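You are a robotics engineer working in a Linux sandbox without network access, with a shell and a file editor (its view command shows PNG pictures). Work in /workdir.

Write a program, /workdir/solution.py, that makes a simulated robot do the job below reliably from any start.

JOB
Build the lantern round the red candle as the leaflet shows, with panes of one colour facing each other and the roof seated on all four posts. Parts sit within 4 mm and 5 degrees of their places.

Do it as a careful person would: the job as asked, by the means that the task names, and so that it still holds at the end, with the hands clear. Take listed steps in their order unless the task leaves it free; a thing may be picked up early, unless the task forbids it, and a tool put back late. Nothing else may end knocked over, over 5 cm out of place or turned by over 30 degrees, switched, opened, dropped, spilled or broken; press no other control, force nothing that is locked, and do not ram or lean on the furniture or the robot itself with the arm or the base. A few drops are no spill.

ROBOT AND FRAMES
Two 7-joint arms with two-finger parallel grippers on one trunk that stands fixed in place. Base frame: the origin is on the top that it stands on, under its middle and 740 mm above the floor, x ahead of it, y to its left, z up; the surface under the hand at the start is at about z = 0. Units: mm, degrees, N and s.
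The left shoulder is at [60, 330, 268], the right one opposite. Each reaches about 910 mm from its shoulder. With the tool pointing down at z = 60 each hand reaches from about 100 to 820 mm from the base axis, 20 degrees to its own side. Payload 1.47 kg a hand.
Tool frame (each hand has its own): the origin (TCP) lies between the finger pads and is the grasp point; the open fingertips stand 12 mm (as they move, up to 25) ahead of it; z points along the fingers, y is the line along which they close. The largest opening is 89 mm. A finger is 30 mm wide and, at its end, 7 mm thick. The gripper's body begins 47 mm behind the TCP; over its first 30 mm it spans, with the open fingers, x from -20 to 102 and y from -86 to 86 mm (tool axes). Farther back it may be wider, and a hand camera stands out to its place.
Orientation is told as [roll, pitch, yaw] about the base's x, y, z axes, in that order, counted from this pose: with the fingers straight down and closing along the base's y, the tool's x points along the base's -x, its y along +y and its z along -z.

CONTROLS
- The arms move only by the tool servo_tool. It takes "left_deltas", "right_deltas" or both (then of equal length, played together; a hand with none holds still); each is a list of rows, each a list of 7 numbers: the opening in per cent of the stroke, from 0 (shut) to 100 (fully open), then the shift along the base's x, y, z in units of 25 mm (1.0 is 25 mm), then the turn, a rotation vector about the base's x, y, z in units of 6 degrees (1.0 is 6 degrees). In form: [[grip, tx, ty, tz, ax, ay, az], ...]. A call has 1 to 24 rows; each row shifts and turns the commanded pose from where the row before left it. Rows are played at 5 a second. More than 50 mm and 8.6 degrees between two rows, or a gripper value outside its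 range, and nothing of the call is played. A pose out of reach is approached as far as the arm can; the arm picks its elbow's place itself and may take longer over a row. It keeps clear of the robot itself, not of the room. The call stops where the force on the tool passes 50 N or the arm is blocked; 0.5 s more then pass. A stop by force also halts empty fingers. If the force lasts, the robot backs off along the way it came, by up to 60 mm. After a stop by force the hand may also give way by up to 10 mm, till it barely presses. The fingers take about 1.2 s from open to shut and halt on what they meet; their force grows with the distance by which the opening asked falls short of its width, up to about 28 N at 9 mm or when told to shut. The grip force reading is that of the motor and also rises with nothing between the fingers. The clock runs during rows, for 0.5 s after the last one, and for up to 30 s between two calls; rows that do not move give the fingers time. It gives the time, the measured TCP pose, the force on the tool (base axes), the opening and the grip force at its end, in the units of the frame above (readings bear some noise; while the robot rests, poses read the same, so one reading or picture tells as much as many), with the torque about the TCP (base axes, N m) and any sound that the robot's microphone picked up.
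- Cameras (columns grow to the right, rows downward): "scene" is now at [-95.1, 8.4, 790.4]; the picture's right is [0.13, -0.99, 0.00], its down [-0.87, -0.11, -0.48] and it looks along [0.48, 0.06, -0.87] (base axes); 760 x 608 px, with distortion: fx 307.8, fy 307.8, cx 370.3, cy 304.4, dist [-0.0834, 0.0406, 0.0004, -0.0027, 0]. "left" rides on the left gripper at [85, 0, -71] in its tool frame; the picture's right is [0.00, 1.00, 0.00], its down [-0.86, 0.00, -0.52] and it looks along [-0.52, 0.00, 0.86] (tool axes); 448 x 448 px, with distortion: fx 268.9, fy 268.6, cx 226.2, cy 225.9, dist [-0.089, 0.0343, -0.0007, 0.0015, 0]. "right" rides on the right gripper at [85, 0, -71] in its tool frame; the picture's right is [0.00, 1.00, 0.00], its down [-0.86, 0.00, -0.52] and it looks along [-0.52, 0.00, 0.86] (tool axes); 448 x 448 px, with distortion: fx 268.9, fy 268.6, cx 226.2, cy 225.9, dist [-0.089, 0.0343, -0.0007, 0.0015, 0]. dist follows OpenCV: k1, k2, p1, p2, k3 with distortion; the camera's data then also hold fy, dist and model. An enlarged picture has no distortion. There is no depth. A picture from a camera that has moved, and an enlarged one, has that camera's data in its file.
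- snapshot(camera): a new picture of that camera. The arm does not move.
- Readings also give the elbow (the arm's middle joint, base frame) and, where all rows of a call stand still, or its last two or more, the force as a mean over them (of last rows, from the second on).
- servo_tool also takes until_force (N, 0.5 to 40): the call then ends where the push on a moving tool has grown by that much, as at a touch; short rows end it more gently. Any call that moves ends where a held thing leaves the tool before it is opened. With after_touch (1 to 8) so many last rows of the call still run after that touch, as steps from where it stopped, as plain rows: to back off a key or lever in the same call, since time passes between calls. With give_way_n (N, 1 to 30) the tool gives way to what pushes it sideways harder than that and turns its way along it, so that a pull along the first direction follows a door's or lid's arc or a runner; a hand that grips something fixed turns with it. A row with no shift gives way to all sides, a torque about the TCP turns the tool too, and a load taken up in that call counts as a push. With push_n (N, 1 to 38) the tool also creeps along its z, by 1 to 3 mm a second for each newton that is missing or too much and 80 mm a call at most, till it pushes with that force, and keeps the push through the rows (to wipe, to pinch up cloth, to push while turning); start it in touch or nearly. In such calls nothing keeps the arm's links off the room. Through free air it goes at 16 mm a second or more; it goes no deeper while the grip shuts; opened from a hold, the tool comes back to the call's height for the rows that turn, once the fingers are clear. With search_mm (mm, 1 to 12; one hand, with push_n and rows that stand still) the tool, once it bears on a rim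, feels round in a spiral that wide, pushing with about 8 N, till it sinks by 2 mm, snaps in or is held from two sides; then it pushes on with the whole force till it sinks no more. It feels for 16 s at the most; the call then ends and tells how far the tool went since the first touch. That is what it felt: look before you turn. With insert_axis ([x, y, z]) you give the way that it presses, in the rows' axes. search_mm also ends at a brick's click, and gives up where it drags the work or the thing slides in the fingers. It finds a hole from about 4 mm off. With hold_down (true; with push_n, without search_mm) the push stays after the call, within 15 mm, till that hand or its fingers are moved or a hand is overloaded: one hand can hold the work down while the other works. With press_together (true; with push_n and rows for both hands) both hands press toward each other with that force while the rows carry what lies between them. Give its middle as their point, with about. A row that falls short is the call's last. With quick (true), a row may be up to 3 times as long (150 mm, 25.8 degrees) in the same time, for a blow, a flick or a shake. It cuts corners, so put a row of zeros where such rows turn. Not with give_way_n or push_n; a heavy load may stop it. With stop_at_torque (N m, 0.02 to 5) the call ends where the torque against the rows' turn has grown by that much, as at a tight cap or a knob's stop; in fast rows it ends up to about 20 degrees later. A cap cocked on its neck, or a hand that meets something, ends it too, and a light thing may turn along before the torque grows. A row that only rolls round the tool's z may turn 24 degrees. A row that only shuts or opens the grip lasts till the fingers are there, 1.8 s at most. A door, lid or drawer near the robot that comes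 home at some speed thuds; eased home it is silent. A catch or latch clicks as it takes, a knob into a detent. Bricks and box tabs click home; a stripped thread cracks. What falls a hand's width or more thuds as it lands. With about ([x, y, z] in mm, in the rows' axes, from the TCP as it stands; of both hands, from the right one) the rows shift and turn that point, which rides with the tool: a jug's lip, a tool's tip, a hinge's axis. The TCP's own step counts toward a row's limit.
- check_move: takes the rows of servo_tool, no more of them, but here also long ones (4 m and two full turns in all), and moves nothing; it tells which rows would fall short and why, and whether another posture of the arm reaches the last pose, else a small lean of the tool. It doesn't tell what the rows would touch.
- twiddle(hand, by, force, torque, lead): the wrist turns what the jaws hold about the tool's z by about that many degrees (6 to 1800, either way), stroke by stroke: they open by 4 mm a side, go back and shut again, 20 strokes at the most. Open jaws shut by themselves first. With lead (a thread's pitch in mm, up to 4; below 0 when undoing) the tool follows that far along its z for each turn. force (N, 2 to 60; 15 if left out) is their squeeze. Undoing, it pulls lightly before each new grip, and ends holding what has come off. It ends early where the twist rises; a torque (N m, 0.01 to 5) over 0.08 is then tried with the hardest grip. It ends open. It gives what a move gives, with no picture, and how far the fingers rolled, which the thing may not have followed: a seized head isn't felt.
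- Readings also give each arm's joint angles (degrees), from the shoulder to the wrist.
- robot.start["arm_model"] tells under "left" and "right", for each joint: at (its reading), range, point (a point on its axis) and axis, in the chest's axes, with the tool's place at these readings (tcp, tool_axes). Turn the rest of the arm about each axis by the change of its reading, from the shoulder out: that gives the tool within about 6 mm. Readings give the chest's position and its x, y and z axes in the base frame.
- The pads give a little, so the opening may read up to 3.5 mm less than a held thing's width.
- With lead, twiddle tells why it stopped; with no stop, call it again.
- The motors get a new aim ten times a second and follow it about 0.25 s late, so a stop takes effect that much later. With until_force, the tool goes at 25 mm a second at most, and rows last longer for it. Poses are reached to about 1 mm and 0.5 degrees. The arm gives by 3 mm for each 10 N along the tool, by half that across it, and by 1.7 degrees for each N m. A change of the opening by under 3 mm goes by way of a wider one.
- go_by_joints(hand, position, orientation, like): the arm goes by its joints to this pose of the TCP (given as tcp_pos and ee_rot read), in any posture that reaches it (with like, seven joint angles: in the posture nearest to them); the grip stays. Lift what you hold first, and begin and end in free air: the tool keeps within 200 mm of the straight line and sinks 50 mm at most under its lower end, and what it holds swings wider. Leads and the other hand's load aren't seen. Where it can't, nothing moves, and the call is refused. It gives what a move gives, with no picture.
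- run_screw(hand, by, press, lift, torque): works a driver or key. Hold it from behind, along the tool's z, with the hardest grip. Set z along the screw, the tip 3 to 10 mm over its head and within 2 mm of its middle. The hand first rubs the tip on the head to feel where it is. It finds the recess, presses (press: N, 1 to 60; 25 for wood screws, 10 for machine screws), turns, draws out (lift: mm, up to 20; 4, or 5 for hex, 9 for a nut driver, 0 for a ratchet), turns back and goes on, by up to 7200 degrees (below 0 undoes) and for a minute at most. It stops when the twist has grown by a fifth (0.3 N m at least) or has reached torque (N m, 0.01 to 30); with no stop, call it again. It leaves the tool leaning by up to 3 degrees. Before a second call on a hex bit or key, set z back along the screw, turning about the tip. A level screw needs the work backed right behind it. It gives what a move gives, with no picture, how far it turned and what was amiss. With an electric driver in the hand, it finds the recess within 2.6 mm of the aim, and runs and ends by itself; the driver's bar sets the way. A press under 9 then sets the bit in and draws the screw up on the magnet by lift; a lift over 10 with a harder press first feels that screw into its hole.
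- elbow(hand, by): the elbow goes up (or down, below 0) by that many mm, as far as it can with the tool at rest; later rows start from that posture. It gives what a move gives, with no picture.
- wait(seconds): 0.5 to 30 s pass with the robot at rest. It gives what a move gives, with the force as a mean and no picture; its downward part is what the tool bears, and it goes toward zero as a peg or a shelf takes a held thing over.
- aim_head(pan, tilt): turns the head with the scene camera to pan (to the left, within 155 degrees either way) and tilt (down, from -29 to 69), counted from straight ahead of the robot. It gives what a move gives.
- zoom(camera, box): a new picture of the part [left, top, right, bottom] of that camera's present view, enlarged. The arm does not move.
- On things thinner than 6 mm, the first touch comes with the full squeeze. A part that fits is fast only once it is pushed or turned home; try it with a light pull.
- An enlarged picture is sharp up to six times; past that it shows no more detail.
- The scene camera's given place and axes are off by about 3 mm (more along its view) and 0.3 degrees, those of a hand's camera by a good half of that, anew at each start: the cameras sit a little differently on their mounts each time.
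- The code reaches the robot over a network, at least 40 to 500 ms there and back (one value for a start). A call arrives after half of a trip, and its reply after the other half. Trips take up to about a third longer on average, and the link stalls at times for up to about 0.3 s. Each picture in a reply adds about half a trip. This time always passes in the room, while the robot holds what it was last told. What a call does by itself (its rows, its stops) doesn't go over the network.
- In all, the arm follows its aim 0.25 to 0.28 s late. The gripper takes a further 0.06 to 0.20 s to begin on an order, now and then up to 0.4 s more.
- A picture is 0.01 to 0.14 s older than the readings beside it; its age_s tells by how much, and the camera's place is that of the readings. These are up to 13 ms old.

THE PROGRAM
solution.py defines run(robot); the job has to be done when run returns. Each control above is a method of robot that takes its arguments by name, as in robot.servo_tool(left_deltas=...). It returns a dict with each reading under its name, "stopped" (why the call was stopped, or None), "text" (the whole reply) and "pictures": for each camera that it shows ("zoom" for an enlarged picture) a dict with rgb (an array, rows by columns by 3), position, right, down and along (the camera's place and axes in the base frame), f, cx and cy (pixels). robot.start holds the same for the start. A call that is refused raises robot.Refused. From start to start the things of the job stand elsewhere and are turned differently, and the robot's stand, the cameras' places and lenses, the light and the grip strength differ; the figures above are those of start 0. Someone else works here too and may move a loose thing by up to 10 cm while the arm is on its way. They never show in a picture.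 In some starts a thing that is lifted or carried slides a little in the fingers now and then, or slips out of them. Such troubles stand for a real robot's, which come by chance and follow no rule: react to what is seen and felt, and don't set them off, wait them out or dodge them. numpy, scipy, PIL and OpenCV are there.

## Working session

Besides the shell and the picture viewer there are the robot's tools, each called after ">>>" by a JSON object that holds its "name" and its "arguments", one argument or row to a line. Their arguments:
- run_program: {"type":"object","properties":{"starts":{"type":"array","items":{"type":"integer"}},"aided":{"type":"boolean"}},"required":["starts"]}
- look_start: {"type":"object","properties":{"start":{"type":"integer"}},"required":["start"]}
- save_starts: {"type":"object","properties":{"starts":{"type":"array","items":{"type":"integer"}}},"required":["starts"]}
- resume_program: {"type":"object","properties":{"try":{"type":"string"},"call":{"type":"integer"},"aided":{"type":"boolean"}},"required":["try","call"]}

Start 0 reads:
t: 0.0
left_tcp_pos: [436.5, 288.5, 249.2]
left_ee_rot: [0.0, 0.0, 0.0]
left_contact_force: [0.6, 0.3, 0.1]
left_wrist_torque: [0.0, -0.05, -0.01]
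left_gripper_width: 88.9
left_finger_force: 0.0
left_joint angles: [68.3, -32.4, -52.2, 130.6, -26.4, 72.6, -150.7]
left_elbow: [52.2, 464.5, 532.0]
right_tcp_pos: [383.8, -78.3, 305.6]
right_ee_rot: [0.0, 0.0, 0.0]
right_contact_force: [0.4, 0.1, 0.4]
right_wrist_torque: [0.0, 0.03, 0.02]
right_gripper_width: 88.8
right_finger_force: 0.0
right_joint angles: [42.7, -13.4, -4.3, 118.2, -1.0, 75.2, -141.2]
right_elbow: [50.3, -345.1, 563.1]
chest position: [0.0, 0.0, 268.0]
chest axes: [[1.0, -0.0002, 0.0], [0.0002, 1.0, 0.0], [0.0, 0.0, 1.0]]
head pan, tilt: [7.3, 61.0]
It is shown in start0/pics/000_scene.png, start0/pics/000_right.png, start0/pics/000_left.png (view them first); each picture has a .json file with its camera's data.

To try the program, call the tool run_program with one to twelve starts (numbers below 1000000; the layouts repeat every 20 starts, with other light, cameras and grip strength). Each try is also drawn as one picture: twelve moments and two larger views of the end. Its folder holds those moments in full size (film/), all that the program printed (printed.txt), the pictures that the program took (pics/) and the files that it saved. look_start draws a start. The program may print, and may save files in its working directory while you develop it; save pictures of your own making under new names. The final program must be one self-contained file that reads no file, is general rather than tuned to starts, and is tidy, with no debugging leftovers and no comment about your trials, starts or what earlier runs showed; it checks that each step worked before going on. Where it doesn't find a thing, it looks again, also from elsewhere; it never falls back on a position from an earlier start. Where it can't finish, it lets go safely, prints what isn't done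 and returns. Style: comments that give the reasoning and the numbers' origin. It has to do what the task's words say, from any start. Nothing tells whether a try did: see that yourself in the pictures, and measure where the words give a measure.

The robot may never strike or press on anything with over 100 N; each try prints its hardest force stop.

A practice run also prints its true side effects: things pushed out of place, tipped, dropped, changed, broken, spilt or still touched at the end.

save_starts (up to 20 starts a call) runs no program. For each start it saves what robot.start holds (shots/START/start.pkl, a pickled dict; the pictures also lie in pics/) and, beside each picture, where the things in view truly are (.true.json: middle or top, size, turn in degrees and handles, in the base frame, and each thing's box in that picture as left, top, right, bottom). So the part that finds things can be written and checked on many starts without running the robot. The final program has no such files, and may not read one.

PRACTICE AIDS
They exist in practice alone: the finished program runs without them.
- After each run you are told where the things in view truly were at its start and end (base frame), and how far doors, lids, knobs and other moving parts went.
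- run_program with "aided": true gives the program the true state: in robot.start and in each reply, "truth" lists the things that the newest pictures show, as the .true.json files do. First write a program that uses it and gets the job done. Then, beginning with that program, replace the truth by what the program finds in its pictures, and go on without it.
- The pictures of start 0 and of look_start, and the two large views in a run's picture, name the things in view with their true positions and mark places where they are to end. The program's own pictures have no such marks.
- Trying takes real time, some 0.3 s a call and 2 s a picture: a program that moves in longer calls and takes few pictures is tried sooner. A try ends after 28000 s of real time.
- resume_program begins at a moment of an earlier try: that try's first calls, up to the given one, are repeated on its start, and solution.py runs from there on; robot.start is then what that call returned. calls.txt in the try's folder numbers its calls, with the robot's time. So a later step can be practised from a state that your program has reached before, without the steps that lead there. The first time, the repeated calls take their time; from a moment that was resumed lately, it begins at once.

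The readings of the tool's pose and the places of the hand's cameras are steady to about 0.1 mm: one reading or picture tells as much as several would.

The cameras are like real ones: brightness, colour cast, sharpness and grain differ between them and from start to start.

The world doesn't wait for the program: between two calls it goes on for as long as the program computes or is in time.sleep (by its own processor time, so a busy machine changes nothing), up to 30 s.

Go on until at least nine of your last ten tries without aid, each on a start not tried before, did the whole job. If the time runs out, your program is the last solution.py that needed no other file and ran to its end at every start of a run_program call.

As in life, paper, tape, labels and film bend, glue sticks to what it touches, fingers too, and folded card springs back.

```bash
cd /workdir; ls -laR . | head -50; for f in start0/pics/*.json; do echo $f; cat $f; echo; done; nproc; free -g; python3 -c "import cv2,scipy,numpy;print(cv2.__version__,scipy.__version__,numpy.__version__)"; pip list 2>/dev/null
```

```text
.:
total 16
drwxr-xr-x  4 agent agent 4096 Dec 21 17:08 .
drwxr-xr-x 22 root  root  4096 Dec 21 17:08 ..
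drwxr-xr-x  2 agent agent 4096 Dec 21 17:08 pics
drwxr-xr-x  3 agent agent 4096 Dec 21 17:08 start0

./pics:
total 8
drwxr-xr-x 2 agent agent 4096 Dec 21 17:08 .
drwxr-xr-x 4 agent agent 4096 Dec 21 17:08 ..

./start0:
total 12
drwxr-xr-x 3 agent agent 4096 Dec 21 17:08 .
drwxr-xr-x 4 agent agent 4096 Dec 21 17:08 ..
drwxr-xr-x 2 agent agent 4096 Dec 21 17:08 pics

./start0/pics:
total 1032
drwxr-xr-x 2 agent agent   4096 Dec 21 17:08 .
drwxr-xr-x 3 agent agent   4096 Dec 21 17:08 ..
-rw-r--r-- 1 agent agent    272 Jan  1  1970 000_left.json
-rw-r--r-- 1 agent agent 258068 Jan  1  1970 000_left.png
-rw-r--r-- 1 agent agent    272 Jan  1  1970 000_right.json
-rw-r--r-- 1 agent agent 240652 Jan  1  1970 000_right.png
-rw-r--r-- 1 agent agent    271 Jan  1  1970 000_scene.json
-rw-r--r-- 1 agent agent 531108 Jan  1  1970 000_scene.png
start0/pics/000_left.json
{"position": [351.7, 289.0, 320.4], "right": [-0.0003, 1.0, -0.0004], "down": [0.8558, 0.0005, 0.5173], "along": [0.5173, -0.0002, -0.8558], "f": 268.9, "cx": 226.2, "cy": 225.9, "fy": 268.6, "dist": [-0.089, 0.0343, -0.0007, 0.0015, 0], "model": "radial", "age_s": 0.033}
start0/pics/000_right.json
{"position": [299.8, -77.4, 376.5], "right": [-0.0003, 1.0, -0.0004], "down": [0.8554, 0.0004, 0.5179], "along": [0.5179, -0.0002, -0.8554], "f": 268.9, "cx": 226.2, "cy": 225.9, "fy": 268.6, "dist": [-0.089, 0.0343, -0.0007, 0.0015, 0], "model": "radial", "age_s": 0.021}
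start0/pics/000_scene.json
{"position": [-95.1, 8.4, 790.4], "right": [0.1269, -0.9919, 0.0], "down": [-0.8677, -0.111, -0.4845], "along": [0.4806, 0.0615, -0.8748], "f": 307.8, "cx": 370.3, "cy": 304.4, "fy": 307.8, "dist": [-0.0834, 0.0406, 0.0004, -0.0027, 0], "model": "radial", "age_s": 0.045}
2
               total        used        free      shared  buff/cache   available
Mem:               3           0           3           0           0           3
Swap:              0           0           0
4.12.0 1.16.1 2.3.5
```

View /workdir/start0/pics/000_scene.png

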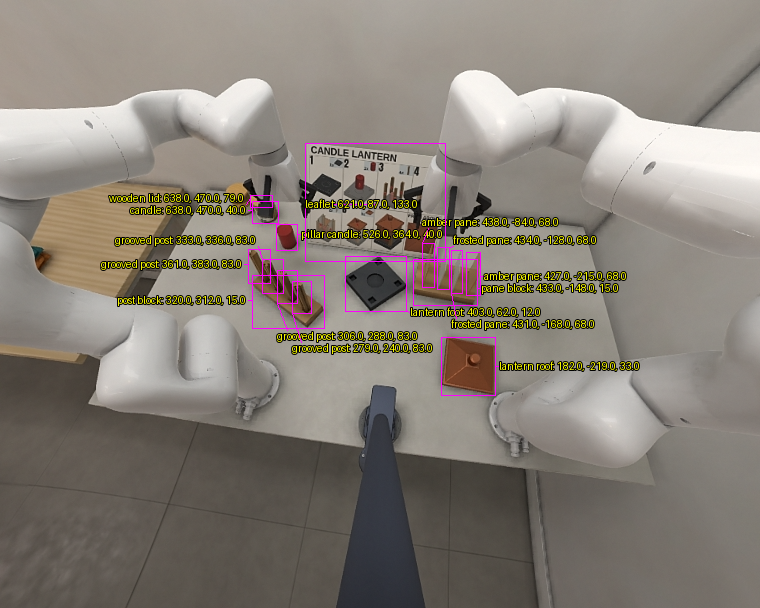

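View /workdir/start0/pics/000_right.png

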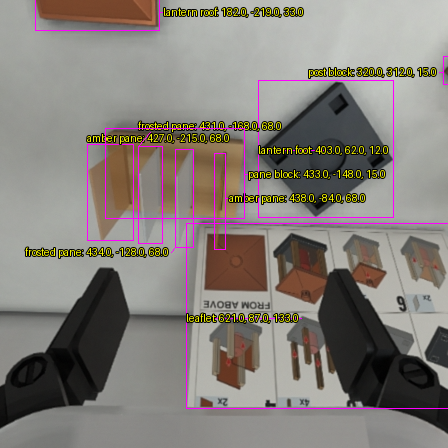

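View /workdir/start0/pics/000_left.png

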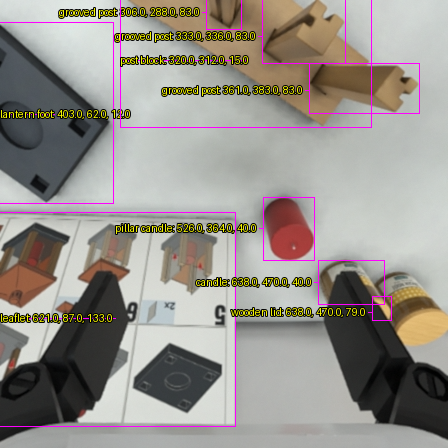

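>>> {"name": "save_starts", "arguments": {
  "starts": [0,1,2,3,4,5,6,7,8,9,10,11,12,13,14,15,16,17,18,19]
}}

```text
shots/0: start.pkl, pics/000_scene.true.json, pics/000_right.true.json, pics/000_left.true.json
shots/1: start.pkl, pics/000_scene.true.json, pics/000_right.true.json, pics/000_left.true.json
shots/2: start.pkl, pics/000_scene.true.json, pics/000_right.true.json, pics/000_left.true.json
shots/3: start.pkl, pics/000_scene.true.json, pics/000_right.true.json, pics/000_left.true.json
shots/4: start.pkl, pics/000_scene.true.json, pics/000_right.true.json, pics/000_left.true.json
shots/5: start.pkl, pics/000_scene.true.json, pics/000_right.true.json, pics/000_left.true.json
shots/6: start.pkl, pics/000_scene.true.json, pics/000_right.true.json, pics/000_left.true.json
shots/7: start.pkl, pics/000_scene.true.json, pics/000_right.true.json, pics/000_left.true.json
shots/8: start.pkl, pics/000_scene.true.json, pics/000_right.true.json, pics/000_left.true.json
shots/9: start.pkl, pics/000_scene.true.json, pics/000_right.true.json, pics/000_left.true.json
shots/10: start.pkl, pics/000_scene.true.json, pics/000_right.true.json, pics/000_left.true.json
shots/11: start.pkl, pics/000_scene.true.json, pics/000_right.true.json, pics/000_left.true.json
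shots/12: start.pkl, pics/000_scene.true.json, pics/000_right.true.json, pics/000_left.true.json
shots/13: start.pkl, pics/000_scene.true.json, pics/000_right.true.json, pics/000_left.true.json
shots/14: start.pkl, pics/000_scene.true.json, pics/000_right.true.json, pics/000_left.true.json
shots/15: start.pkl, pics/000_scene.true.json, pics/000_right.true.json, pics/000_left.true.json
shots/16: start.pkl, pics/000_scene.true.json, pics/000_right.true.json, pics/000_left.true.json
shots/17: start.pkl, pics/000_scene.true.json, pics/000_right.true.json, pics/000_left.true.json
shots/18: start.pkl, pics/000_scene.true.json, pics/000_right.true.json, pics/000_left.true.json
shots/19: start.pkl, pics/000_scene.true.json, pics/000_right.true.json, pics/000_left.true.json
```

>>> {"name": "look_start", "arguments": {
  "start": 1
}}

```text
t: 0.0
left_tcp_pos: [385.3, 69.3, 292.7]
left_ee_rot: [0.0, 0.0, 0.0]
left_contact_force: [0.4, -0.6, -0.4]
left_wrist_torque: [0.02, -0.01, 0.03]
left_gripper_width: 88.9
left_finger_force: 0.0
left_joint angles: [46.3, -12.0, -6.9, 118.9, -1.5, 73.0, -140.0]
left_elbow: [57.8, 341.8, 562.7]
right_tcp_pos: [373.4, -273.3, 314.4]
right_ee_rot: [-0.1, -0.1, 0.0]
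right_contact_force: [0.1, 0.1, 0.8]
right_wrist_torque: [-0.01, 0.0, -0.01]
right_gripper_width: 88.8
right_finger_force: 0.1
right_joint angles: [71.6, -47.4, -41.2, 129.7, -29.1, 89.7, -138.8]
right_elbow: [32.6, -520.6, 495.6]
chest position: [0.0, -0.1, 267.9]
chest axes: [[1.0, -0.0002, 0.0], [0.0002, 1.0, 0.0], [0.0, 0.0, 1.0]]
head pan, tilt: [-9.9, 59.8]
pictures: runs/002_start1/pics/000_scene.png, runs/002_start1/pics/000_right.png, runs/002_start1/pics/000_left.png
```

```bash
cd /workdir; ls -R shots/0 runs; cat shots/0/pics/000_scene.true.json; python3 -c "
import pickle
s=pickle.load(open('shots/0/start.pkl','rb'))
for k,v in s.items():
    if k=='pictures':
        for c,p in v.items(): print(c,{a:(b if a!='rgb' else b.shape) for a,b in p.items()})
    else: print(repr(k),repr(v))
"
```

```text
runs:
002_start1

runs/002_start1:
pics

runs/002_start1/pics:
000_left.json
000_left.png
000_right.json
000_right.png
000_scene.json
000_scene.png

shots/0:
pics
start.pkl

shots/0/pics:
000_left.json
000_left.png
000_left.true.json
000_right.json
000_right.png
000_right.true.json
000_scene.json
000_scene.png
000_scene.true.json
{"time_s": 0.0, "things": [{"name": "lantern foot", "centre": [403.0, 62.0, 12.0], "size": [132.0, 132.0, 24.0], "yaw": 44.0, "tilt": 0, "foot_top_z": [0.0, 24.0], "box": [345, 256, 406, 311]}, {"name": "pillar candle", "centre": [526.0, 364.0, 40.0], "size": [50.0, 50.0, 79.0], "yaw": -100.0, "tilt": 0, "foot_top_z": [0.0, 79.0], "box": [276, 224, 297, 250]}, {"name": "grooved post", "centre": [361.0, 383.0, 83.0], "size": [18.0, 18.0, 150.0], "yaw": 60.0, "tilt": 0, "foot_top_z": [8.0, 158.0], "box": [248, 249, 270, 283]}, {"name": "grooved post", "centre": [333.0, 336.0, 83.0], "size": [18.0, 18.0, 150.0], "yaw": 150.0, "tilt": 0, "foot_top_z":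 [8.0, 158.0], "box": [262, 259, 283, 293]}, {"name": "grooved post", "centre": [306.0, 288.0, 83.0], "size": [18.0, 18.0, 150.0], "yaw": -30.0, "tilt": 0, "foot_top_z": [8.0, 158.0], "box": [277, 270, 297, 303]}, {"name": "grooved post", "centre": [279.0, 240.0, 83.0], "size": [18.0, 18.0, 150.0], "yaw": 150.0, "tilt": 0, "foot_top_z": [8.0, 158.0], "box": [292, 281, 311, 313]}, {"name": "amber pane", "centre": [438.0, -84.0, 68.0], "size": [85.0, 3.0, 120.0], "yaw": -5.0, "tilt": 2, "foot_top_z": [8.0, 128.0], "box": [422, 243, 434, 287]}, {"name": "frosted pane", "centre": [434.0, -128.0, 68.0], "size": [85.0, 3.0, 120.0], "yaw": -5.0, "tilt": 2, "foot_top_z": [8.0, 128.0], "box": [437, 247, 449, 289]}, {"name": "amber pane", "centre": [427.0, -215.0, 68.0], "size": [85.0, 3.0, 120.0], "yaw": -5.0, "tilt": 2, "foot_top_z": [8.0, 128.0], "box": [466, 252, 480, 295]}, {"name": "frosted pane", "centre": [431.0, -168.0, 68.0], "size": [85.0, 3.0, 120.0], "yaw": -5.0, "tilt": 2, "foot_top_z": [8.0, 128.0], "box": [451, 250, 462, 293]}, {"name": "lantern roof", "centre": [182.0, -219.0, 33.0], "size": [132.0, 132.0, 65.0], "yaw": 86.0, "tilt": 0, "foot_top_z": [0.0, 65.0], "box": [441, 337, 495, 395]}, {"name": "post block", "centre": [320.0, 312.0, 15.0], "size": [220.0, 70.0, 30.0], "yaw": -120.0, "tilt": 0, "foot_top_z": [0.0, 30.0], "box": [252, 275, 324, 328]}, {"name": "pane block", "centre": [433.0, -148.0, 15.0], "size": [180.0, 110.0, 30.0], "yaw": -95.0, "tilt": 0, "foot_top_z": [0.0, 30.0], "box": [413, 259, 477, 305]}, {"name": "leaflet", "centre": [621.0, 87.0, 133.0], "size": [420.0, 193.0, 265.0], "yaw": -92.0, "tilt": 0, "foot_top_z": [0.0, 265.0], "box": [305, 143, 445, 261]}, {"name": "wooden lid", "centre": [638.0, 470.0, 79.0], "size": [74.0, 74.0, 17.0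], "yaw": -96.0, "tilt": 0, "foot_top_z": [70.0, 87.0], "box": [250, 195, 272, 207]}, {"name": "candle", "centre": [638.0, 470.0, 40.0], "size": [72.0, 72.0, 79.0], "yaw": -96.0, "tilt": 0, "foot_top_z": [0.0, 79.0], "box": [252, 201, 278, 223]}]}'stopped' None
'text' 't: 0.0\nleft_tcp_pos: [436.5, 288.5, 249.2]\nleft_ee_rot: [0.0, 0.0, 0.0]\nleft_contact_force: [0.6, 0.3, 0.1]\nleft_wrist_torque: [0.0, -0.05, -0.01]\nleft_gripper_width: 88.9\nleft_finger_force: 0.0\nleft_joint angles: [68.3, -32.4, -52.2, 130.6, -26.4, 72.6, -150.7]\nleft_elbow: [52.2, 464.5, 532.0]\nright_tcp_pos: [383.8, -78.3, 305.6]\nright_ee_rot: [0.0, 0.0, 0.0]\nright_contact_force: [0.4, 0.1, 0.4]\nright_wrist_torque: [0.0, 0.03, 0.02]\nright_gripper_width: 88.8\nright_finger_force: 0.0\nright_joint angles: [42.7, -13.4, -4.3, 118.2, -1.0, 75.2, -141.2]\nright_elbow: [50.3, -345.1, 563.1]\nchest position: [0.0, 0.0, 268.0]\nchest axes: [[1.0, -0.0002, 0.0], [0.0002, 1.0, 0.0], [0.0, 0.0, 1.0]]\nhead pan, tilt: [7.3, 61.0]'
't' 0.0
'left_tcp_pos' [436.5, 288.5, 249.2]
'left_ee_rot' [0.0, 0.0, 0.0]
'left_contact_force' [0.6, 0.3, 0.1]
'left_wrist_torque' [0.0, -0.05, -0.01]
'left_gripper_width' 88.9
'left_finger_force' 0.0
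'left_joint angles' [68.3, -32.4, -52.2, 130.6, -26.4, 72.6, -150.7]
'left_elbow' [52.2, 464.5, 532.0]
'right_tcp_pos' [383.8, -78.3, 305.6]
'right_ee_rot' [0.0, 0.0, 0.0]
'right_contact_force' [0.4, 0.1, 0.4]
'right_wrist_torque' [0.0, 0.03, 0.02]
'right_gripper_width' 88.8
'right_finger_force' 0.0
'right_joint angles' [42.7, -13.4, -4.3, 118.2, -1.0, 75.2, -141.2]
'right_elbow' [50.3, -345.1, 563.1]
'chest position' [0.0, 0.0, 268.0]
'chest axes' [[1.0, -0.0002, 0.0], [0.0002, 1.0, 0.0], [0.0, 0.0, 1.0]]
'head pan, tilt' [7.3, 61.0]
scene {'position': array([-95.1,   8.4, 790.4]), 'right': array([ 0.1269, -0.9919,  0.    ]), 'down': array([-0.8677, -0.111 , -0.4845]), 'along': array([ 0.4806,  0.0615, -0.8748]), 'f': 307.8, 'cx': 370.3, 'cy': 304.4, 'fy': 307.8, 'dist': array([-0.0834,  0.0406,  0.0004, -0.0027,  0.    ]), 'model': 'radial', 'age_s': 0.045, 'rgb': (608, 760, 3)}
right {'position': array([299.8, -77.4, 376.5]), 'right': array([-3.e-04,  1.e+00, -4.e-04]), 'down': array([8.554e-01, 4.000e-04, 5.179e-01]), 'along': array([ 5.179e-01, -2.000e-04, -8.554e-01]), 'f': 268.9, 'cx': 226.2, 'cy': 225.9, 'fy': 268.6, 'dist': array([-0.089 ,  0.0343, -0.0007,  0.0015,  0.    ]), 'model': 'radial', 'age_s': 0.021, 'rgb': (448, 448, 3)}
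left {'position': array([351.7, 289. , 320.4]), 'right': array([-3.e-04,  1.e+00, -4.e-04]), 'down': array([8.558e-01, 5.000e-04, 5.173e-01]), 'along': array([ 5.173e-01, -2.000e-04, -8.558e-01]), 'f': 268.9, 'cx': 226.2, 'cy': 225.9, 'fy': 268.6, 'dist': array([-0.089 ,  0.0343, -0.0007,  0.0015,  0.    ]), 'model': 'radial', 'age_s': 0.033, 'rgb': (448, 448, 3)}
'arm_model' {'left': {'at': [68.29, -32.45, -52.18, 130.62, -26.36, 72.59, -150.66], 'range': [[-175.0, 175.0], [-116.0, 118.0], [-175.0, 175.0], [-3.0, 181.0], [-175.0, 175.0], [-95.0, 178.0], [-175.0, 175.0]], 'point': [[60.0, 330.0, 0.0], [60.0, 330.0, 0.0], [1.8, 476.1, 247.3], [50.4, 466.2, 264.6], [370.3, 325.8, 228.2], [370.3, 325.8, 228.2], [436.5, 288.6, 131.2]], 'axis': [[0.0, 0.0, -1.0], [0.929, 0.37, 0.0], [0.1985, -0.4985, -0.8439], [0.323, 0.8462, -0.4238], [-0.8316, 0.4676, 0.2996], [0.49, 0.8717, -0.0002], [0.0005, -0.0001, 1.0]], 'slides': [False, False, False, False, False, False, False], 'tcp': [436.4, 288.6, -18.6], 'tool_axes': [[-1.0, 0.0, 0.0005], [0.0, 1.0, 0.0001], [-0.0005, 0.0001, -1.0]]}, 'right': {'at': [42.68, -13.42, -4.27, 118.23, -1.02, 75.16, -141.2], 'range': [[-175.0, 175.0], [-116.0, 118.0], [-175.0, 175.0], [-3.0, 181.0], [-175.0, 175.0], [-95.0, 178.0], [-175.0, 175.0]], 'point': [[60.0, -330.0, 0.0], [60.0, -330.0, 0.0], [10.0, -376.1, 285.0], [50.1, -344.5, 297.2], [324.5, -125.7, 284.4], [324.5, -125.7, 284.4], [383.7, -78.1, 187.4]], 'axis': [[0.0, 0.0, 1.0], [-0.6779, 0.7351, 0.0], [-0.1707, -0.1574, 0.9727], [-0.6227, 0.7822, 0.0173], [0.7535, 0.6055, -0.256], [-0.6264, 0.7795, 0.0001], [0.0, 0.0001, -1.0]], 'slides': [False, False, False, False, False, False, False], 'tcp': [383.7, -78.1, 37.6], 'tool_axes': [[-1.0, 0.0002, 0.0], [0.0002, 1.0, 0.0001], [0.0, 0.0001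, -1.0]]}}
```

View /workdir/runs/002_start1/pics/000_scene.png

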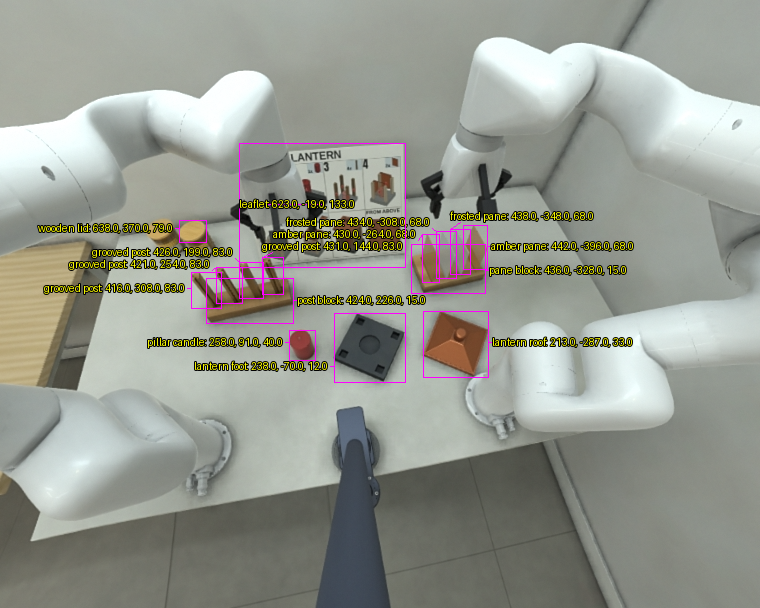

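```bash
cd /workdir; mkdir -p dev; cat > dev/sheet.py <<'E'
import pickle,json,numpy as np,cv2
ims=[]
for s in range(20):
    st=pickle.load(open(f'shots/{s}/start.pkl','rb'))
    im=st['pictures']['scene']['rgb'][100:460,130:630].copy()
    cv2.putText(im,str(s),(5,25),0,0.9,(255,0,0),2)
    ims.append(im)
    T=json.load(open(f'shots/{s}/pics/000_scene.true.json'))['things']
    print('---',s,st['left_tcp_pos'],st['right_tcp_pos'],st['head pan, tilt'],st['pictures']['scene']['position'], st['chest position'])
    d={}
    for t in T: d.setdefault(t['name'],[]).append(t)
    for n,l in d.items():
        if n in('grooved post','amber pane','frosted pane'):
            print('  ',n,l[0]['size'],[ (int(t['centre'][0]),int(t['centre'][1]),int(t['yaw']),t['tilt']) for t in l])
        else:
            print('  ',n,*[(t['centre'],t['size'],t['yaw']) for t in l])
for k in range(2):
    rows=[np.hstack(ims[k*10+i*3:min(k*10+i*3+3,k*10+10)]+[np.zeros_like(ims[0])]*(2 if i==3 else 0)) for i in range(4)]
    cv2.imwrite(f'dev/sheet{k}.png',np.vstack(rows)[:,:,::-1])
E
python3 dev/sheet.py | sed 's/\.0//g'
```

```text
--- 0 [436.5, 288.5, 249.2] [383.8, -78.3, 305.6] [7.3, 61] [-95.1   8.4 790.4] [0, 0, 268]
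   lantern foot ([403, 62, 12], [132, 132, 24], 44)
   pillar candle ([526, 364, 40], [50, 50, 79], -100)
   grooved post [18, 18, 150] [(361, 383, 60, 0), (333, 336, 150, 0), (306, 288, -30, 0), (279, 240, 150, 0)]
   amber pane [85, 3, 120] [(438, -84, -5, 2), (427, -215, -5, 2)]
   frosted pane [85, 3, 120] [(434, -128, -5, 2), (431, -168, -5, 2)]
   lantern roof ([182, -219, 33], [132, 132, 65], 86)
   post block ([320, 312, 15], [220, 70, 30], -120)
   pane block ([433, -148, 15], [180, 110, 30], -95)
   leaflet ([621, 87, 133], [420, 193, 265], -92)
   wooden lid ([638, 470, 79], [74, 74, 17], -96)
   candle ([638, 470, 40], [72, 72, 79], -96)
--- 1 [385.3, 69.3, 292.7] [373.4, -273.3, 314.4] [-9.9, 59.8] [-94.2 -11.5 791.7] [0, -0.1, 267.9]
   lantern foot ([238, -70, 12], [132, 132, 24], -34)
   pillar candle ([258, 91, 40], [50, 50, 79], 104)
   grooved post [18, 18, 150] [(416, 308, 95, 0), (421, 254, -175, 0), (426, 199, 5, 0), (431, 144, -175, 0)]
   amber pane [85, 3, 120] [(430, -264, 5, 2), (442, -396, 5, 2)]
   frosted pane [85, 3, 120] [(434, -308, 5, 2), (438, -348, 5, 2)]
   lantern roof ([213, -287, 33], [132, 132, 65], 56)
   pane block ([436, -328, 15], [180, 110, 30], -85)
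   post block ([424, 226, 15], [220, 70, 30], -85)
   leaflet ([623, -19, 133], [420, 193, 265], -93)
   wooden lid ([638, 370, 79], [74, 74, 17], -96)
--- 2 [410.9, 213.6, 268.9] [366.4, -138, 343.1] [6.8, 61.2] [-95.2   7.8 790.1] [0, -0.2, 268.1]
   lantern foot ([429, 8, 12], [132, 132, 24], -84)
   pillar candle ([250, -118, 40], [50, 50, 79], 34)
   grooved post [18, 18, 150] [(346, 389, 98, 0), (354, 335, -172, 0), (362, 280, 8, 0), (370, 226, -172, 0)]
   amber pane [85, 3, 120] [(451, -167, 5, 2), (463, -298, 5, 2)]
   frosted pane [85, 3, 120] [(455, -211, 5, 2), (458, -251, 5, 2)]
   lantern roof ([256, 90, 33], [132, 132, 65], 70)
   post block ([358, 308, 15], [220, 70, 30], -82)
   pane block ([457, -231, 15], [180, 110, 30], -85)
   leaflet ([637, 0, 133], [420, 193, 265], -90)
   wooden lid ([638, 420, 79], [74, 74, 17], -96)
   candle ([638, 420, 40], [72, 72, 79], -96)
--- 3 [351.1, 301.5, 341.6] [456.5, -76.4, 270.1] [12.4, 62.7] [-97.9  13.6 788.6] [0, 0.1, 267.9]
   lantern foot ([413, 142, 12], [132, 132, 24], -2)
   pillar candle ([266, 159, 40], [50, 50, 79], 131)
   grooved post [18, 18, 150] [(361, 465, 109, 0), (379, 413, -161, 0), (397, 361, 19, 0), (416, 309, -161, 0)]
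   amber pane [85, 3, 120] [(452, -109, -1, 2), (449, -241, -1, 2)]
   frosted pane [85, 3, 120] [(451, -153, -1, 2), (450, -194, -1, 2)]
   lantern roof ([194, 5, 33], [132, 132, 65], -150)
   pane block ([451, -173, 15], [180, 110, 30], -91)
   leaflet ([632, 111, 133], [420, 193, 265], -90)
   post block ([388, 387, 15], [220, 70, 30], -71)
   wooden lid ([638, 520, 79], [74, 74, 17], -96)
--- 4 [462, -27.6, 265.2] [440.7, -455.8, 349.9] [-24.7, 58.1] [-97.6 -28.7 793.8] [-0, -0.2, 268]
   lantern foot ([403, -181, 12], [132, 132, 24], -95)
   pillar candle ([142, -218, 40], [50, 50, 79], -9)
   grooved post [18, 18, 150] [(369, 185, 76, 0), (356, 132, 166, 0), (343, 78, -14, 0), (330, 25, 166, 0)]
   amber pane [85, 3, 120] [(408, -356, -4, 2), (398, -487, -4, 2)]
   frosted pane [85, 3, 120] [(404, -400, -4, 2), (401, -440, -4, 2)]
   leaflet ([614, -184, 133], [420, 193, 265], -92)
   post block ([350, 105, 15], [220, 70, 30], -104)
   pane block ([403, -420, 15], [180, 110, 30], -94)
   wooden lid ([638, 220, 79], [74, 74, 17], -96) ([663, 315, 79], [74, 74, 17], -82)
   candle ([638, 220, 40], [72, 72, 79], -96)
--- 5 [368.3, 133.2, 315.4] [343.1, -188.7, 338.9] [2.1, 63.1] [-97.1   2.4 788. ] [0.1, 0, 268]
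   lantern foot ([348, 14, 12], [132, 132, 24], 6)
   pillar candle ([257, 243, 40], [50, 50, 79], -4)
   grooved post [18, 18, 150] [(344, 288, 127, 0), (377, 244, -143, 0), (410, 200, 37, 0), (444, 157, -143, 0)]
   amber pane [85, 3, 120] [(454, -205, 0, 2), (453, -337, 0, 2)]
   frosted pane [85, 3, 120] [(454, -249, 0, 2), (453, -289, 0, 2)]
   lantern roof ([163, -101, 33], [132, 132, 65], 40)
   post block ([394, 222, 15], [220, 70, 30], -53)
   pane block ([454, -269, 15], [180, 110, 30], -90)
   leaflet ([626, -14, 133], [420, 193, 265], -90)
--- 6 [374.6, 114.1, 349.2] [416.2, -202.3, 261] [3.3, 62.1] [-95.8   3.7 789.2] [0.1, -0, 268]
   lantern foot ([357, 42, 12], [132, 132, 24], 171)
   pillar candle ([191, 126, 40], [50, 50, 79], 150)
   grooved post [18, 18, 150] [(370, 356, 109, 0), (388, 304, -161, 0), (406, 252, 19, 0), (424, 200, -161, 0)]
   amber pane [85, 3, 120] [(387, -222, 1, 2), (389, -354, 1, 2)]
   frosted pane [85, 3, 120] [(388, -266, 1, 2), (388, -307, 1, 2)]
   lantern roof ([211, -219, 33], [132, 132, 65], 125)
   pane block ([388, -286, 15], [180, 110, 30], -89)
   leaflet ([609, 55, 133], [420, 193, 265], -91)
   post block ([397, 278, 15], [220, 70, 30], -71)
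--- 7 [377.5, 267.3, 343.5] [381.3, -88.6, 296] [11.5, 65.6] [-101.3   12.   785.4] [-0.1, 0, 268.1]
   lantern foot ([220, 72, 12], [132, 132, 24], 35)
   pillar candle ([205, 274, 40], [50, 50, 79], -90)
   grooved post [18, 18, 150] [(308, 376, 116, 0), (332, 327, -154, 0), (355, 277, 26, 0), (379, 227, -154, 0)]
   amber pane [85, 3, 120] [(336, -116, -12, 2), (308, -245, -12, 2)]
   frosted pane [85, 3, 120] [(327, -159, -12, 2), (318, -199, -12, 2)]
   lantern roof ([147, -194, 33], [132, 132, 65], -174)
   leaflet ([537, 50, 133], [420, 193, 265], -90)
   pane block ([323, -179, 15], [180, 110, 30], -102)
   post block ([344, 302, 15], [220, 70, 30], -64)
   wooden lid ([538, 470, 79], [74, 74, 17], -96)
   candle ([538, 470, 40], [72, 72, 79], -96)
--- 8 [435.9, 155.5, 280.6] [437.5, -151.8, 297.6] [2.4, 61.9] [-95.7   2.8 789.3] [0, 0.2, 268]
   lantern foot ([427, 41, 12], [132, 132, 24], -96)
   pillar candle ([375, -97, 40], [50, 50, 79], -123)
   grooved post [18, 18, 150] [(472, 377, 77, 0), (460, 323, 167, 0), (447, 270, -13, 0), (435, 216, 167, 0)]
   amber pane [85, 3, 120] [(436, -217, 1, 2), (438, -349, 1, 2)]
   frosted pane [85, 3, 120] [(437, -261, 1, 2), (438, -301, 1, 2)]
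   lantern roof ([172, -175, 33], [132, 132, 65], -133)
   post block ([453, 297, 15], [220, 70, 30], -103)
   pane block ([437, -281, 15], [180, 110, 30], -89)
   leaflet ([637, 0, 133], [420, 193, 265], -90)
   wooden lid ([638, 420, 79], [74, 74, 17], -96)
   candle ([638, 420, 40], [72, 72, 79], -96)
--- 9 [421.2, 191.6, 305.7] [359, -156.6, 328.4] [7, 62.1] [-96.3   7.8 789.2] [0.2, -0.1, 267.9]
   lantern foot ([339, 34, 12], [132, 132, 24], -14)
   pillar candle ([100, 93, 40], [50, 50, 79], 11)
   grooved post [18, 18, 150] [(297, 371, 88, 0), (295, 316, 178, 0), (293, 261, -2, 0), (291, 206, 178, 0)]
   amber pane [85, 3, 120] [(374, -145, 1, 2), (376, -277, 1, 2)]
   frosted pane [85, 3, 120] [(374, -189, 1, 2), (375, -230, 1, 2)]
   lantern roof ([179, -187, 33], [132, 132, 65], 3)
   pane block ([375, -210, 15], [180, 110, 30], -89)
   post block ([294, 288, 15], [220, 70, 30], -92)
   leaflet ([555, -19, 133], [420, 193, 265], -93)
   wooden lid ([588, 420, 79], [74, 74, 17], -96)
   candle ([588, 420, 40], [72, 72, 79], -96)
--- 10 [401.7, 288.1, 276] [462.4, -20.5, 329.3] [7.8, 57.6] [-91.3   9.4 794.4] [0, 0, 268.1]
   lantern foot ([287, 91, 12], [132, 132, 24], 99)
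   pillar candle ([427, 141, 40], [50, 50, 79], 4)
   grooved post [18, 18, 150] [(472, 465, 64, 0), (447, 416, 154, 0), (423, 366, -26, 0), (399, 317, 154, 0)]
   amber pane [85, 3, 120] [(460, 26, 3, 2), (466, -106, 3, 2)]
   frosted pane [85, 3, 120] [(462, -18, 3, 2), (464, -58, 3, 2)]
   lantern roof ([296, -135, 33], [132, 132, 65], 178)
   post block ([435, 391, 15], [220, 70, 30], -116)
   pane block ([463, -38, 15], [180, 110, 30], -87)
   leaflet ([637, 100, 133], [420, 193, 265], -90)
   wooden lid ([638, 520, 79], [74, 74, 17], -96)
   candle ([638, 520, 40], [72, 72, 79], -96)
--- 11 [422.3, 189.1, 247.8] [428.4, -175.1, 248.6] [3, 62.2] [-96.    3.4 789. ] [0, 0, 267.8]
   lantern foot ([342, 32, 12], [132, 132, 24], 77)
   pillar candle ([210, 29, 40], [50, 50, 79], -71)
   grooved post [18, 18, 150] [(432, 367, 71, 0), (414, 315, 161, 0), (397, 263, -19, 0), (379, 211, 161, 0)]
   amber pane [85, 3, 120] [(462, -178, -3, 2), (456, -310, -3, 2)]
   frosted pane [85, 3, 120] [(460, -222, -3, 2), (458, -262, -3, 2)]
   lantern roof ([196, -191, 33], [132, 132, 65], -54)
   pane block ([459, -242, 15], [180, 110, 30], -93)
   post block ([405, 289, 15], [220, 70, 30], -109)
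   leaflet ([601, 82, 133], [420, 193, 265], -91)
   wooden lid ([638, 420, 79], [74, 74, 17], -96)
   candle ([638, 420, 40], [72, 72, 79], -96)
--- 12 [366.5, 137.9, 315.4] [415.9, -202.9, 307.5] [-3.1, 61.5] [-95.2  -3.5 789.9] [-0, 0.2, 268.2]
   lantern foot ([410, -47, 12], [132, 132, 24], -101)
   pillar candle ([194, 17, 40], [50, 50, 79], -11)
   grooved post [18, 18, 150] [(444, 287, 62, 0), (418, 239, 152, 0), (393, 190, -28, 0), (367, 141, 152, 0)]
   amber pane [85, 3, 120] [(391, -212, 6, 2), (406, -343, 6, 2)]
   frosted pane [85, 3, 120] [(396, -256, 6, 2), (401, -296, 6, 2)]
   lantern roof ([222, -151, 33], [132, 132, 65], -86)
   pane block ([398, -276, 15], [180, 110, 30], -84)
   post block ([406, 214, 15], [220, 70, 30], -118)
   leaflet ([627, 48, 133], [420, 193, 265], -88)
--- 13 [377.5, 103.3, 317.3] [396.3, -238.8, 271.7] [-5.8, 64.3] [-98.7  -6.2 786.8] [-0.1, -0.2, 268]
   lantern foot ([302, -29, 12], [132, 132, 24], -148)
   pillar candle ([100, 126, 40], [50, 50, 79], -115)
   grooved post [18, 18, 150] [(362, 293, 92, 0), (364, 238, -178, 0), (366, 183, 2, 0), (368, 128, -178, 0)]
   amber pane [85, 3, 120] [(414, -209, -2, 2), (410, -341, -2, 2)]
   frosted pane [85, 3, 120] [(413, -253, -2, 2), (412, -294, -2, 2)]
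   lantern roof ([210, -238, 33], [132, 132, 65], 97)
   pane block ([412, -273, 15], [180, 110, 30], -92)
   post block ([365, 210, 15], [220, 70, 30], -88)
   leaflet ([587, -50, 133], [420, 193, 265], -90)
   wooden lid ([588, 370, 79], [74, 74, 17], -96)
   candle ([588, 370, 40], [72, 72, 79], -96)
--- 14 [370.7, 126, 334.1] [426.7, -179.1, 307.9] [0.2, 63.5] [-9.750e+01  200e-01  7.875e+02] [0.1, 0.1, 268]
   lantern foot ([163, 2, 12], [132, 132, 24], -157)
   pillar candle ([401, 13, 40], [50, 50, 79], 124)
   grooved post [18, 18, 150] [(310, 354, 112, 0), (330, 303, -158, 0), (350, 252, 22, 0), (370, 201, -158, 0)]
   amber pane [85, 3, 120] [(419, -187, 1, 2), (420, -319, 1, 2)]
   frosted pane [85, 3, 120] [(419, -231, 1, 2), (420, -271, 1, 2)]
   lantern roof ([242, -211, 33], [132, 132, 65], -69)
   pane block ([419, -251, 15], [180, 110, 30], -89)
   leaflet ([587, 0, 133], [420, 193, 265], -90)
   post block ([340, 277, 15], [220, 70, 30], -68)
   wooden lid ([588, 420, 79], [74, 74, 17], -96)
--- 15 [428, 175.8, 298.9] [360.3, -153.5, 338.1] [-9.3, 62.2] [-96.7 -10.4 789.1] [-0, -0.1, 267.7]
   lantern foot ([179, 23, 12], [132, 132, 24], -171)
   pillar candle ([421, 13, 40], [50, 50, 79], 47)
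   grooved post [18, 18, 150] [(310, 305, 91, 0), (311, 250, -179, 0), (312, 195, 1, 0), (314, 140, -179, 0)]
   amber pane [85, 3, 120] [(423, -87, 15, 2), (458, -214, 15, 2)]
   frosted pane [85, 3, 120] [(435, -130, 15, 2), (445, -169, 15, 2)]
   lantern roof ([228, -324, 33], [132, 132, 65], -60)
   leaflet ([634, 83, 133], [420, 193, 265], -90)
   post block ([312, 222, 15], [220, 70, 30], -89)
   pane block ([440, -149, 15], [180, 110, 30], -75)
   wooden lid ([638, 420, 79], [74, 74, 17], -96)
   candle ([638, 420, 40], [72, 72, 79], -96)
--- 16 [548.2, 344.5, 263.1] [368.9, -131.4, 328.7] [5.4, 62.9] [-97.    6.  788.2] [-0.1, 0, 268]
   lantern foot ([315, 70, 12], [132, 132, 24], 58)
   pillar candle ([98, 210, 40], [50, 50, 79], 43)
   grooved post [18, 18, 150] [(326, 432, 96, 0), (332, 377, -174, 0), (338, 323, 6, 0), (344, 268, -174, 0)]
   amber pane [85, 3, 120] [(448, -113, 1, 2), (450, -245, 1, 2)]
   frosted pane [85, 3, 120] [(449, -157, 1, 2), (449, -197, 1, 2)]
   lantern roof ([251, -230, 33], [132, 132, 65], -12)
   leaflet ([558, 182, 133], [420, 193, 265], -86)
   wooden lid ([638, 520, 79], [74, 74, 17], -96)
   candle ([638, 520, 40], [72, 72, 79], -96)
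   pane block ([449, -177, 15], [180, 110, 30], -89)
   post block ([335, 350, 15], [220, 70, 30], -84)
--- 17 [380.5, 92.3, 349.4] [450.6, -286.4, 266.6] [-12, 66.5] [-102.5  -12.2  784.5] [-0.2, -0.1, 268.2]
   lantern foot ([81, 148, 12], [132, 132, 24], 156)
   pillar candle ([238, -108, 40], [50, 50, 79], -97)
   grooved post [18, 18, 150] [(244, 152, 123, 0), (274, 106, -147, 0), (304, 60, 33, 0), (335, 14, -147, 0)]
   amber pane [85, 3, 120] [(361, -119, 23, 2), (413, -240, 23, 2)]
   frosted pane [85, 3, 120] [(379, -160, 23, 2), (395, -197, 23, 2)]
   lantern roof ([279, -397, 33], [132, 132, 65], -162)
   pane block ([387, -178, 15], [180, 110, 30], -67)
   leaflet ([587, -50, 133], [420, 193, 265], -90)
   post block ([289, 83, 15], [220, 70, 30], -57)
   wooden lid ([588, 370, 79], [74, 74, 17], -96)
--- 18 [372.3, 121.1, 312] [364, -144.1, 328.5] [5.3, 63.6] [-97.8   5.8 787.5] [-0.1, -0.1, 267.9]
   lantern foot ([293, 38, 12], [132, 132, 24], -63)
   pillar candle ([433, -2, 40], [50, 50, 79], 153)
   grooved post [18, 18, 150] [(265, 348, 114, 0), (287, 298, -156, 0), (310, 247, 24, 0), (332, 197, -156, 0)]
   amber pane [85, 3, 120] [(416, -182, -11, 2), (392, -312, -11, 2)]
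   frosted pane [85, 3, 120] [(408, -225, -11, 2), (401, -265, -11, 2)]
   lantern roof ([210, -228, 33], [132, 132, 65], -36)
   leaflet ([587, 0, 133], [420, 193, 265], -90)
   pane block ([404, -245, 15], [180, 110, 30], -101)
   post block ([299, 272, 15], [220, 70, 30], -66)
   wooden lid ([588, 420, 79], [74, 74, 17], -96)
--- 19 [367.3, 136, 351.7] [350.9, -173.9, 335.9] [4.6, 63.8] [-98.    5.  787.3] [0, -0.2, 268]
   lantern foot ([224, 42, 12], [132, 132, 24], 18)
   pillar candle ([-65, 79, 40], [50, 50, 79], 78)
   grooved post [18, 18, 150] [(197, 345, 96, 0), (203, 290, -174, 0), (208, 235, 6, 0), (214, 180, -174, 0)]
   amber pane [85, 3, 120] [(251, -204, 0, 2), (252, -336, 0, 2)]
   frosted pane [85, 3, 120] [(251, -248, 0, 2), (251, -289, 0, 2)]
   lantern roof ([24, -168, 33], [132, 132, 65], -141)
   leaflet ([431, 22, 133], [420, 193, 265], -89)
   pane block ([251, -269, 15], [180, 110, 30], -90)
   post block ([206, 263, 15], [220, 70, 30], -84)
   wooden lid ([438, 420, 79], [74, 74, 17], -96)
   candle ([438, 420, 40], [72, 72, 79], -96)
```

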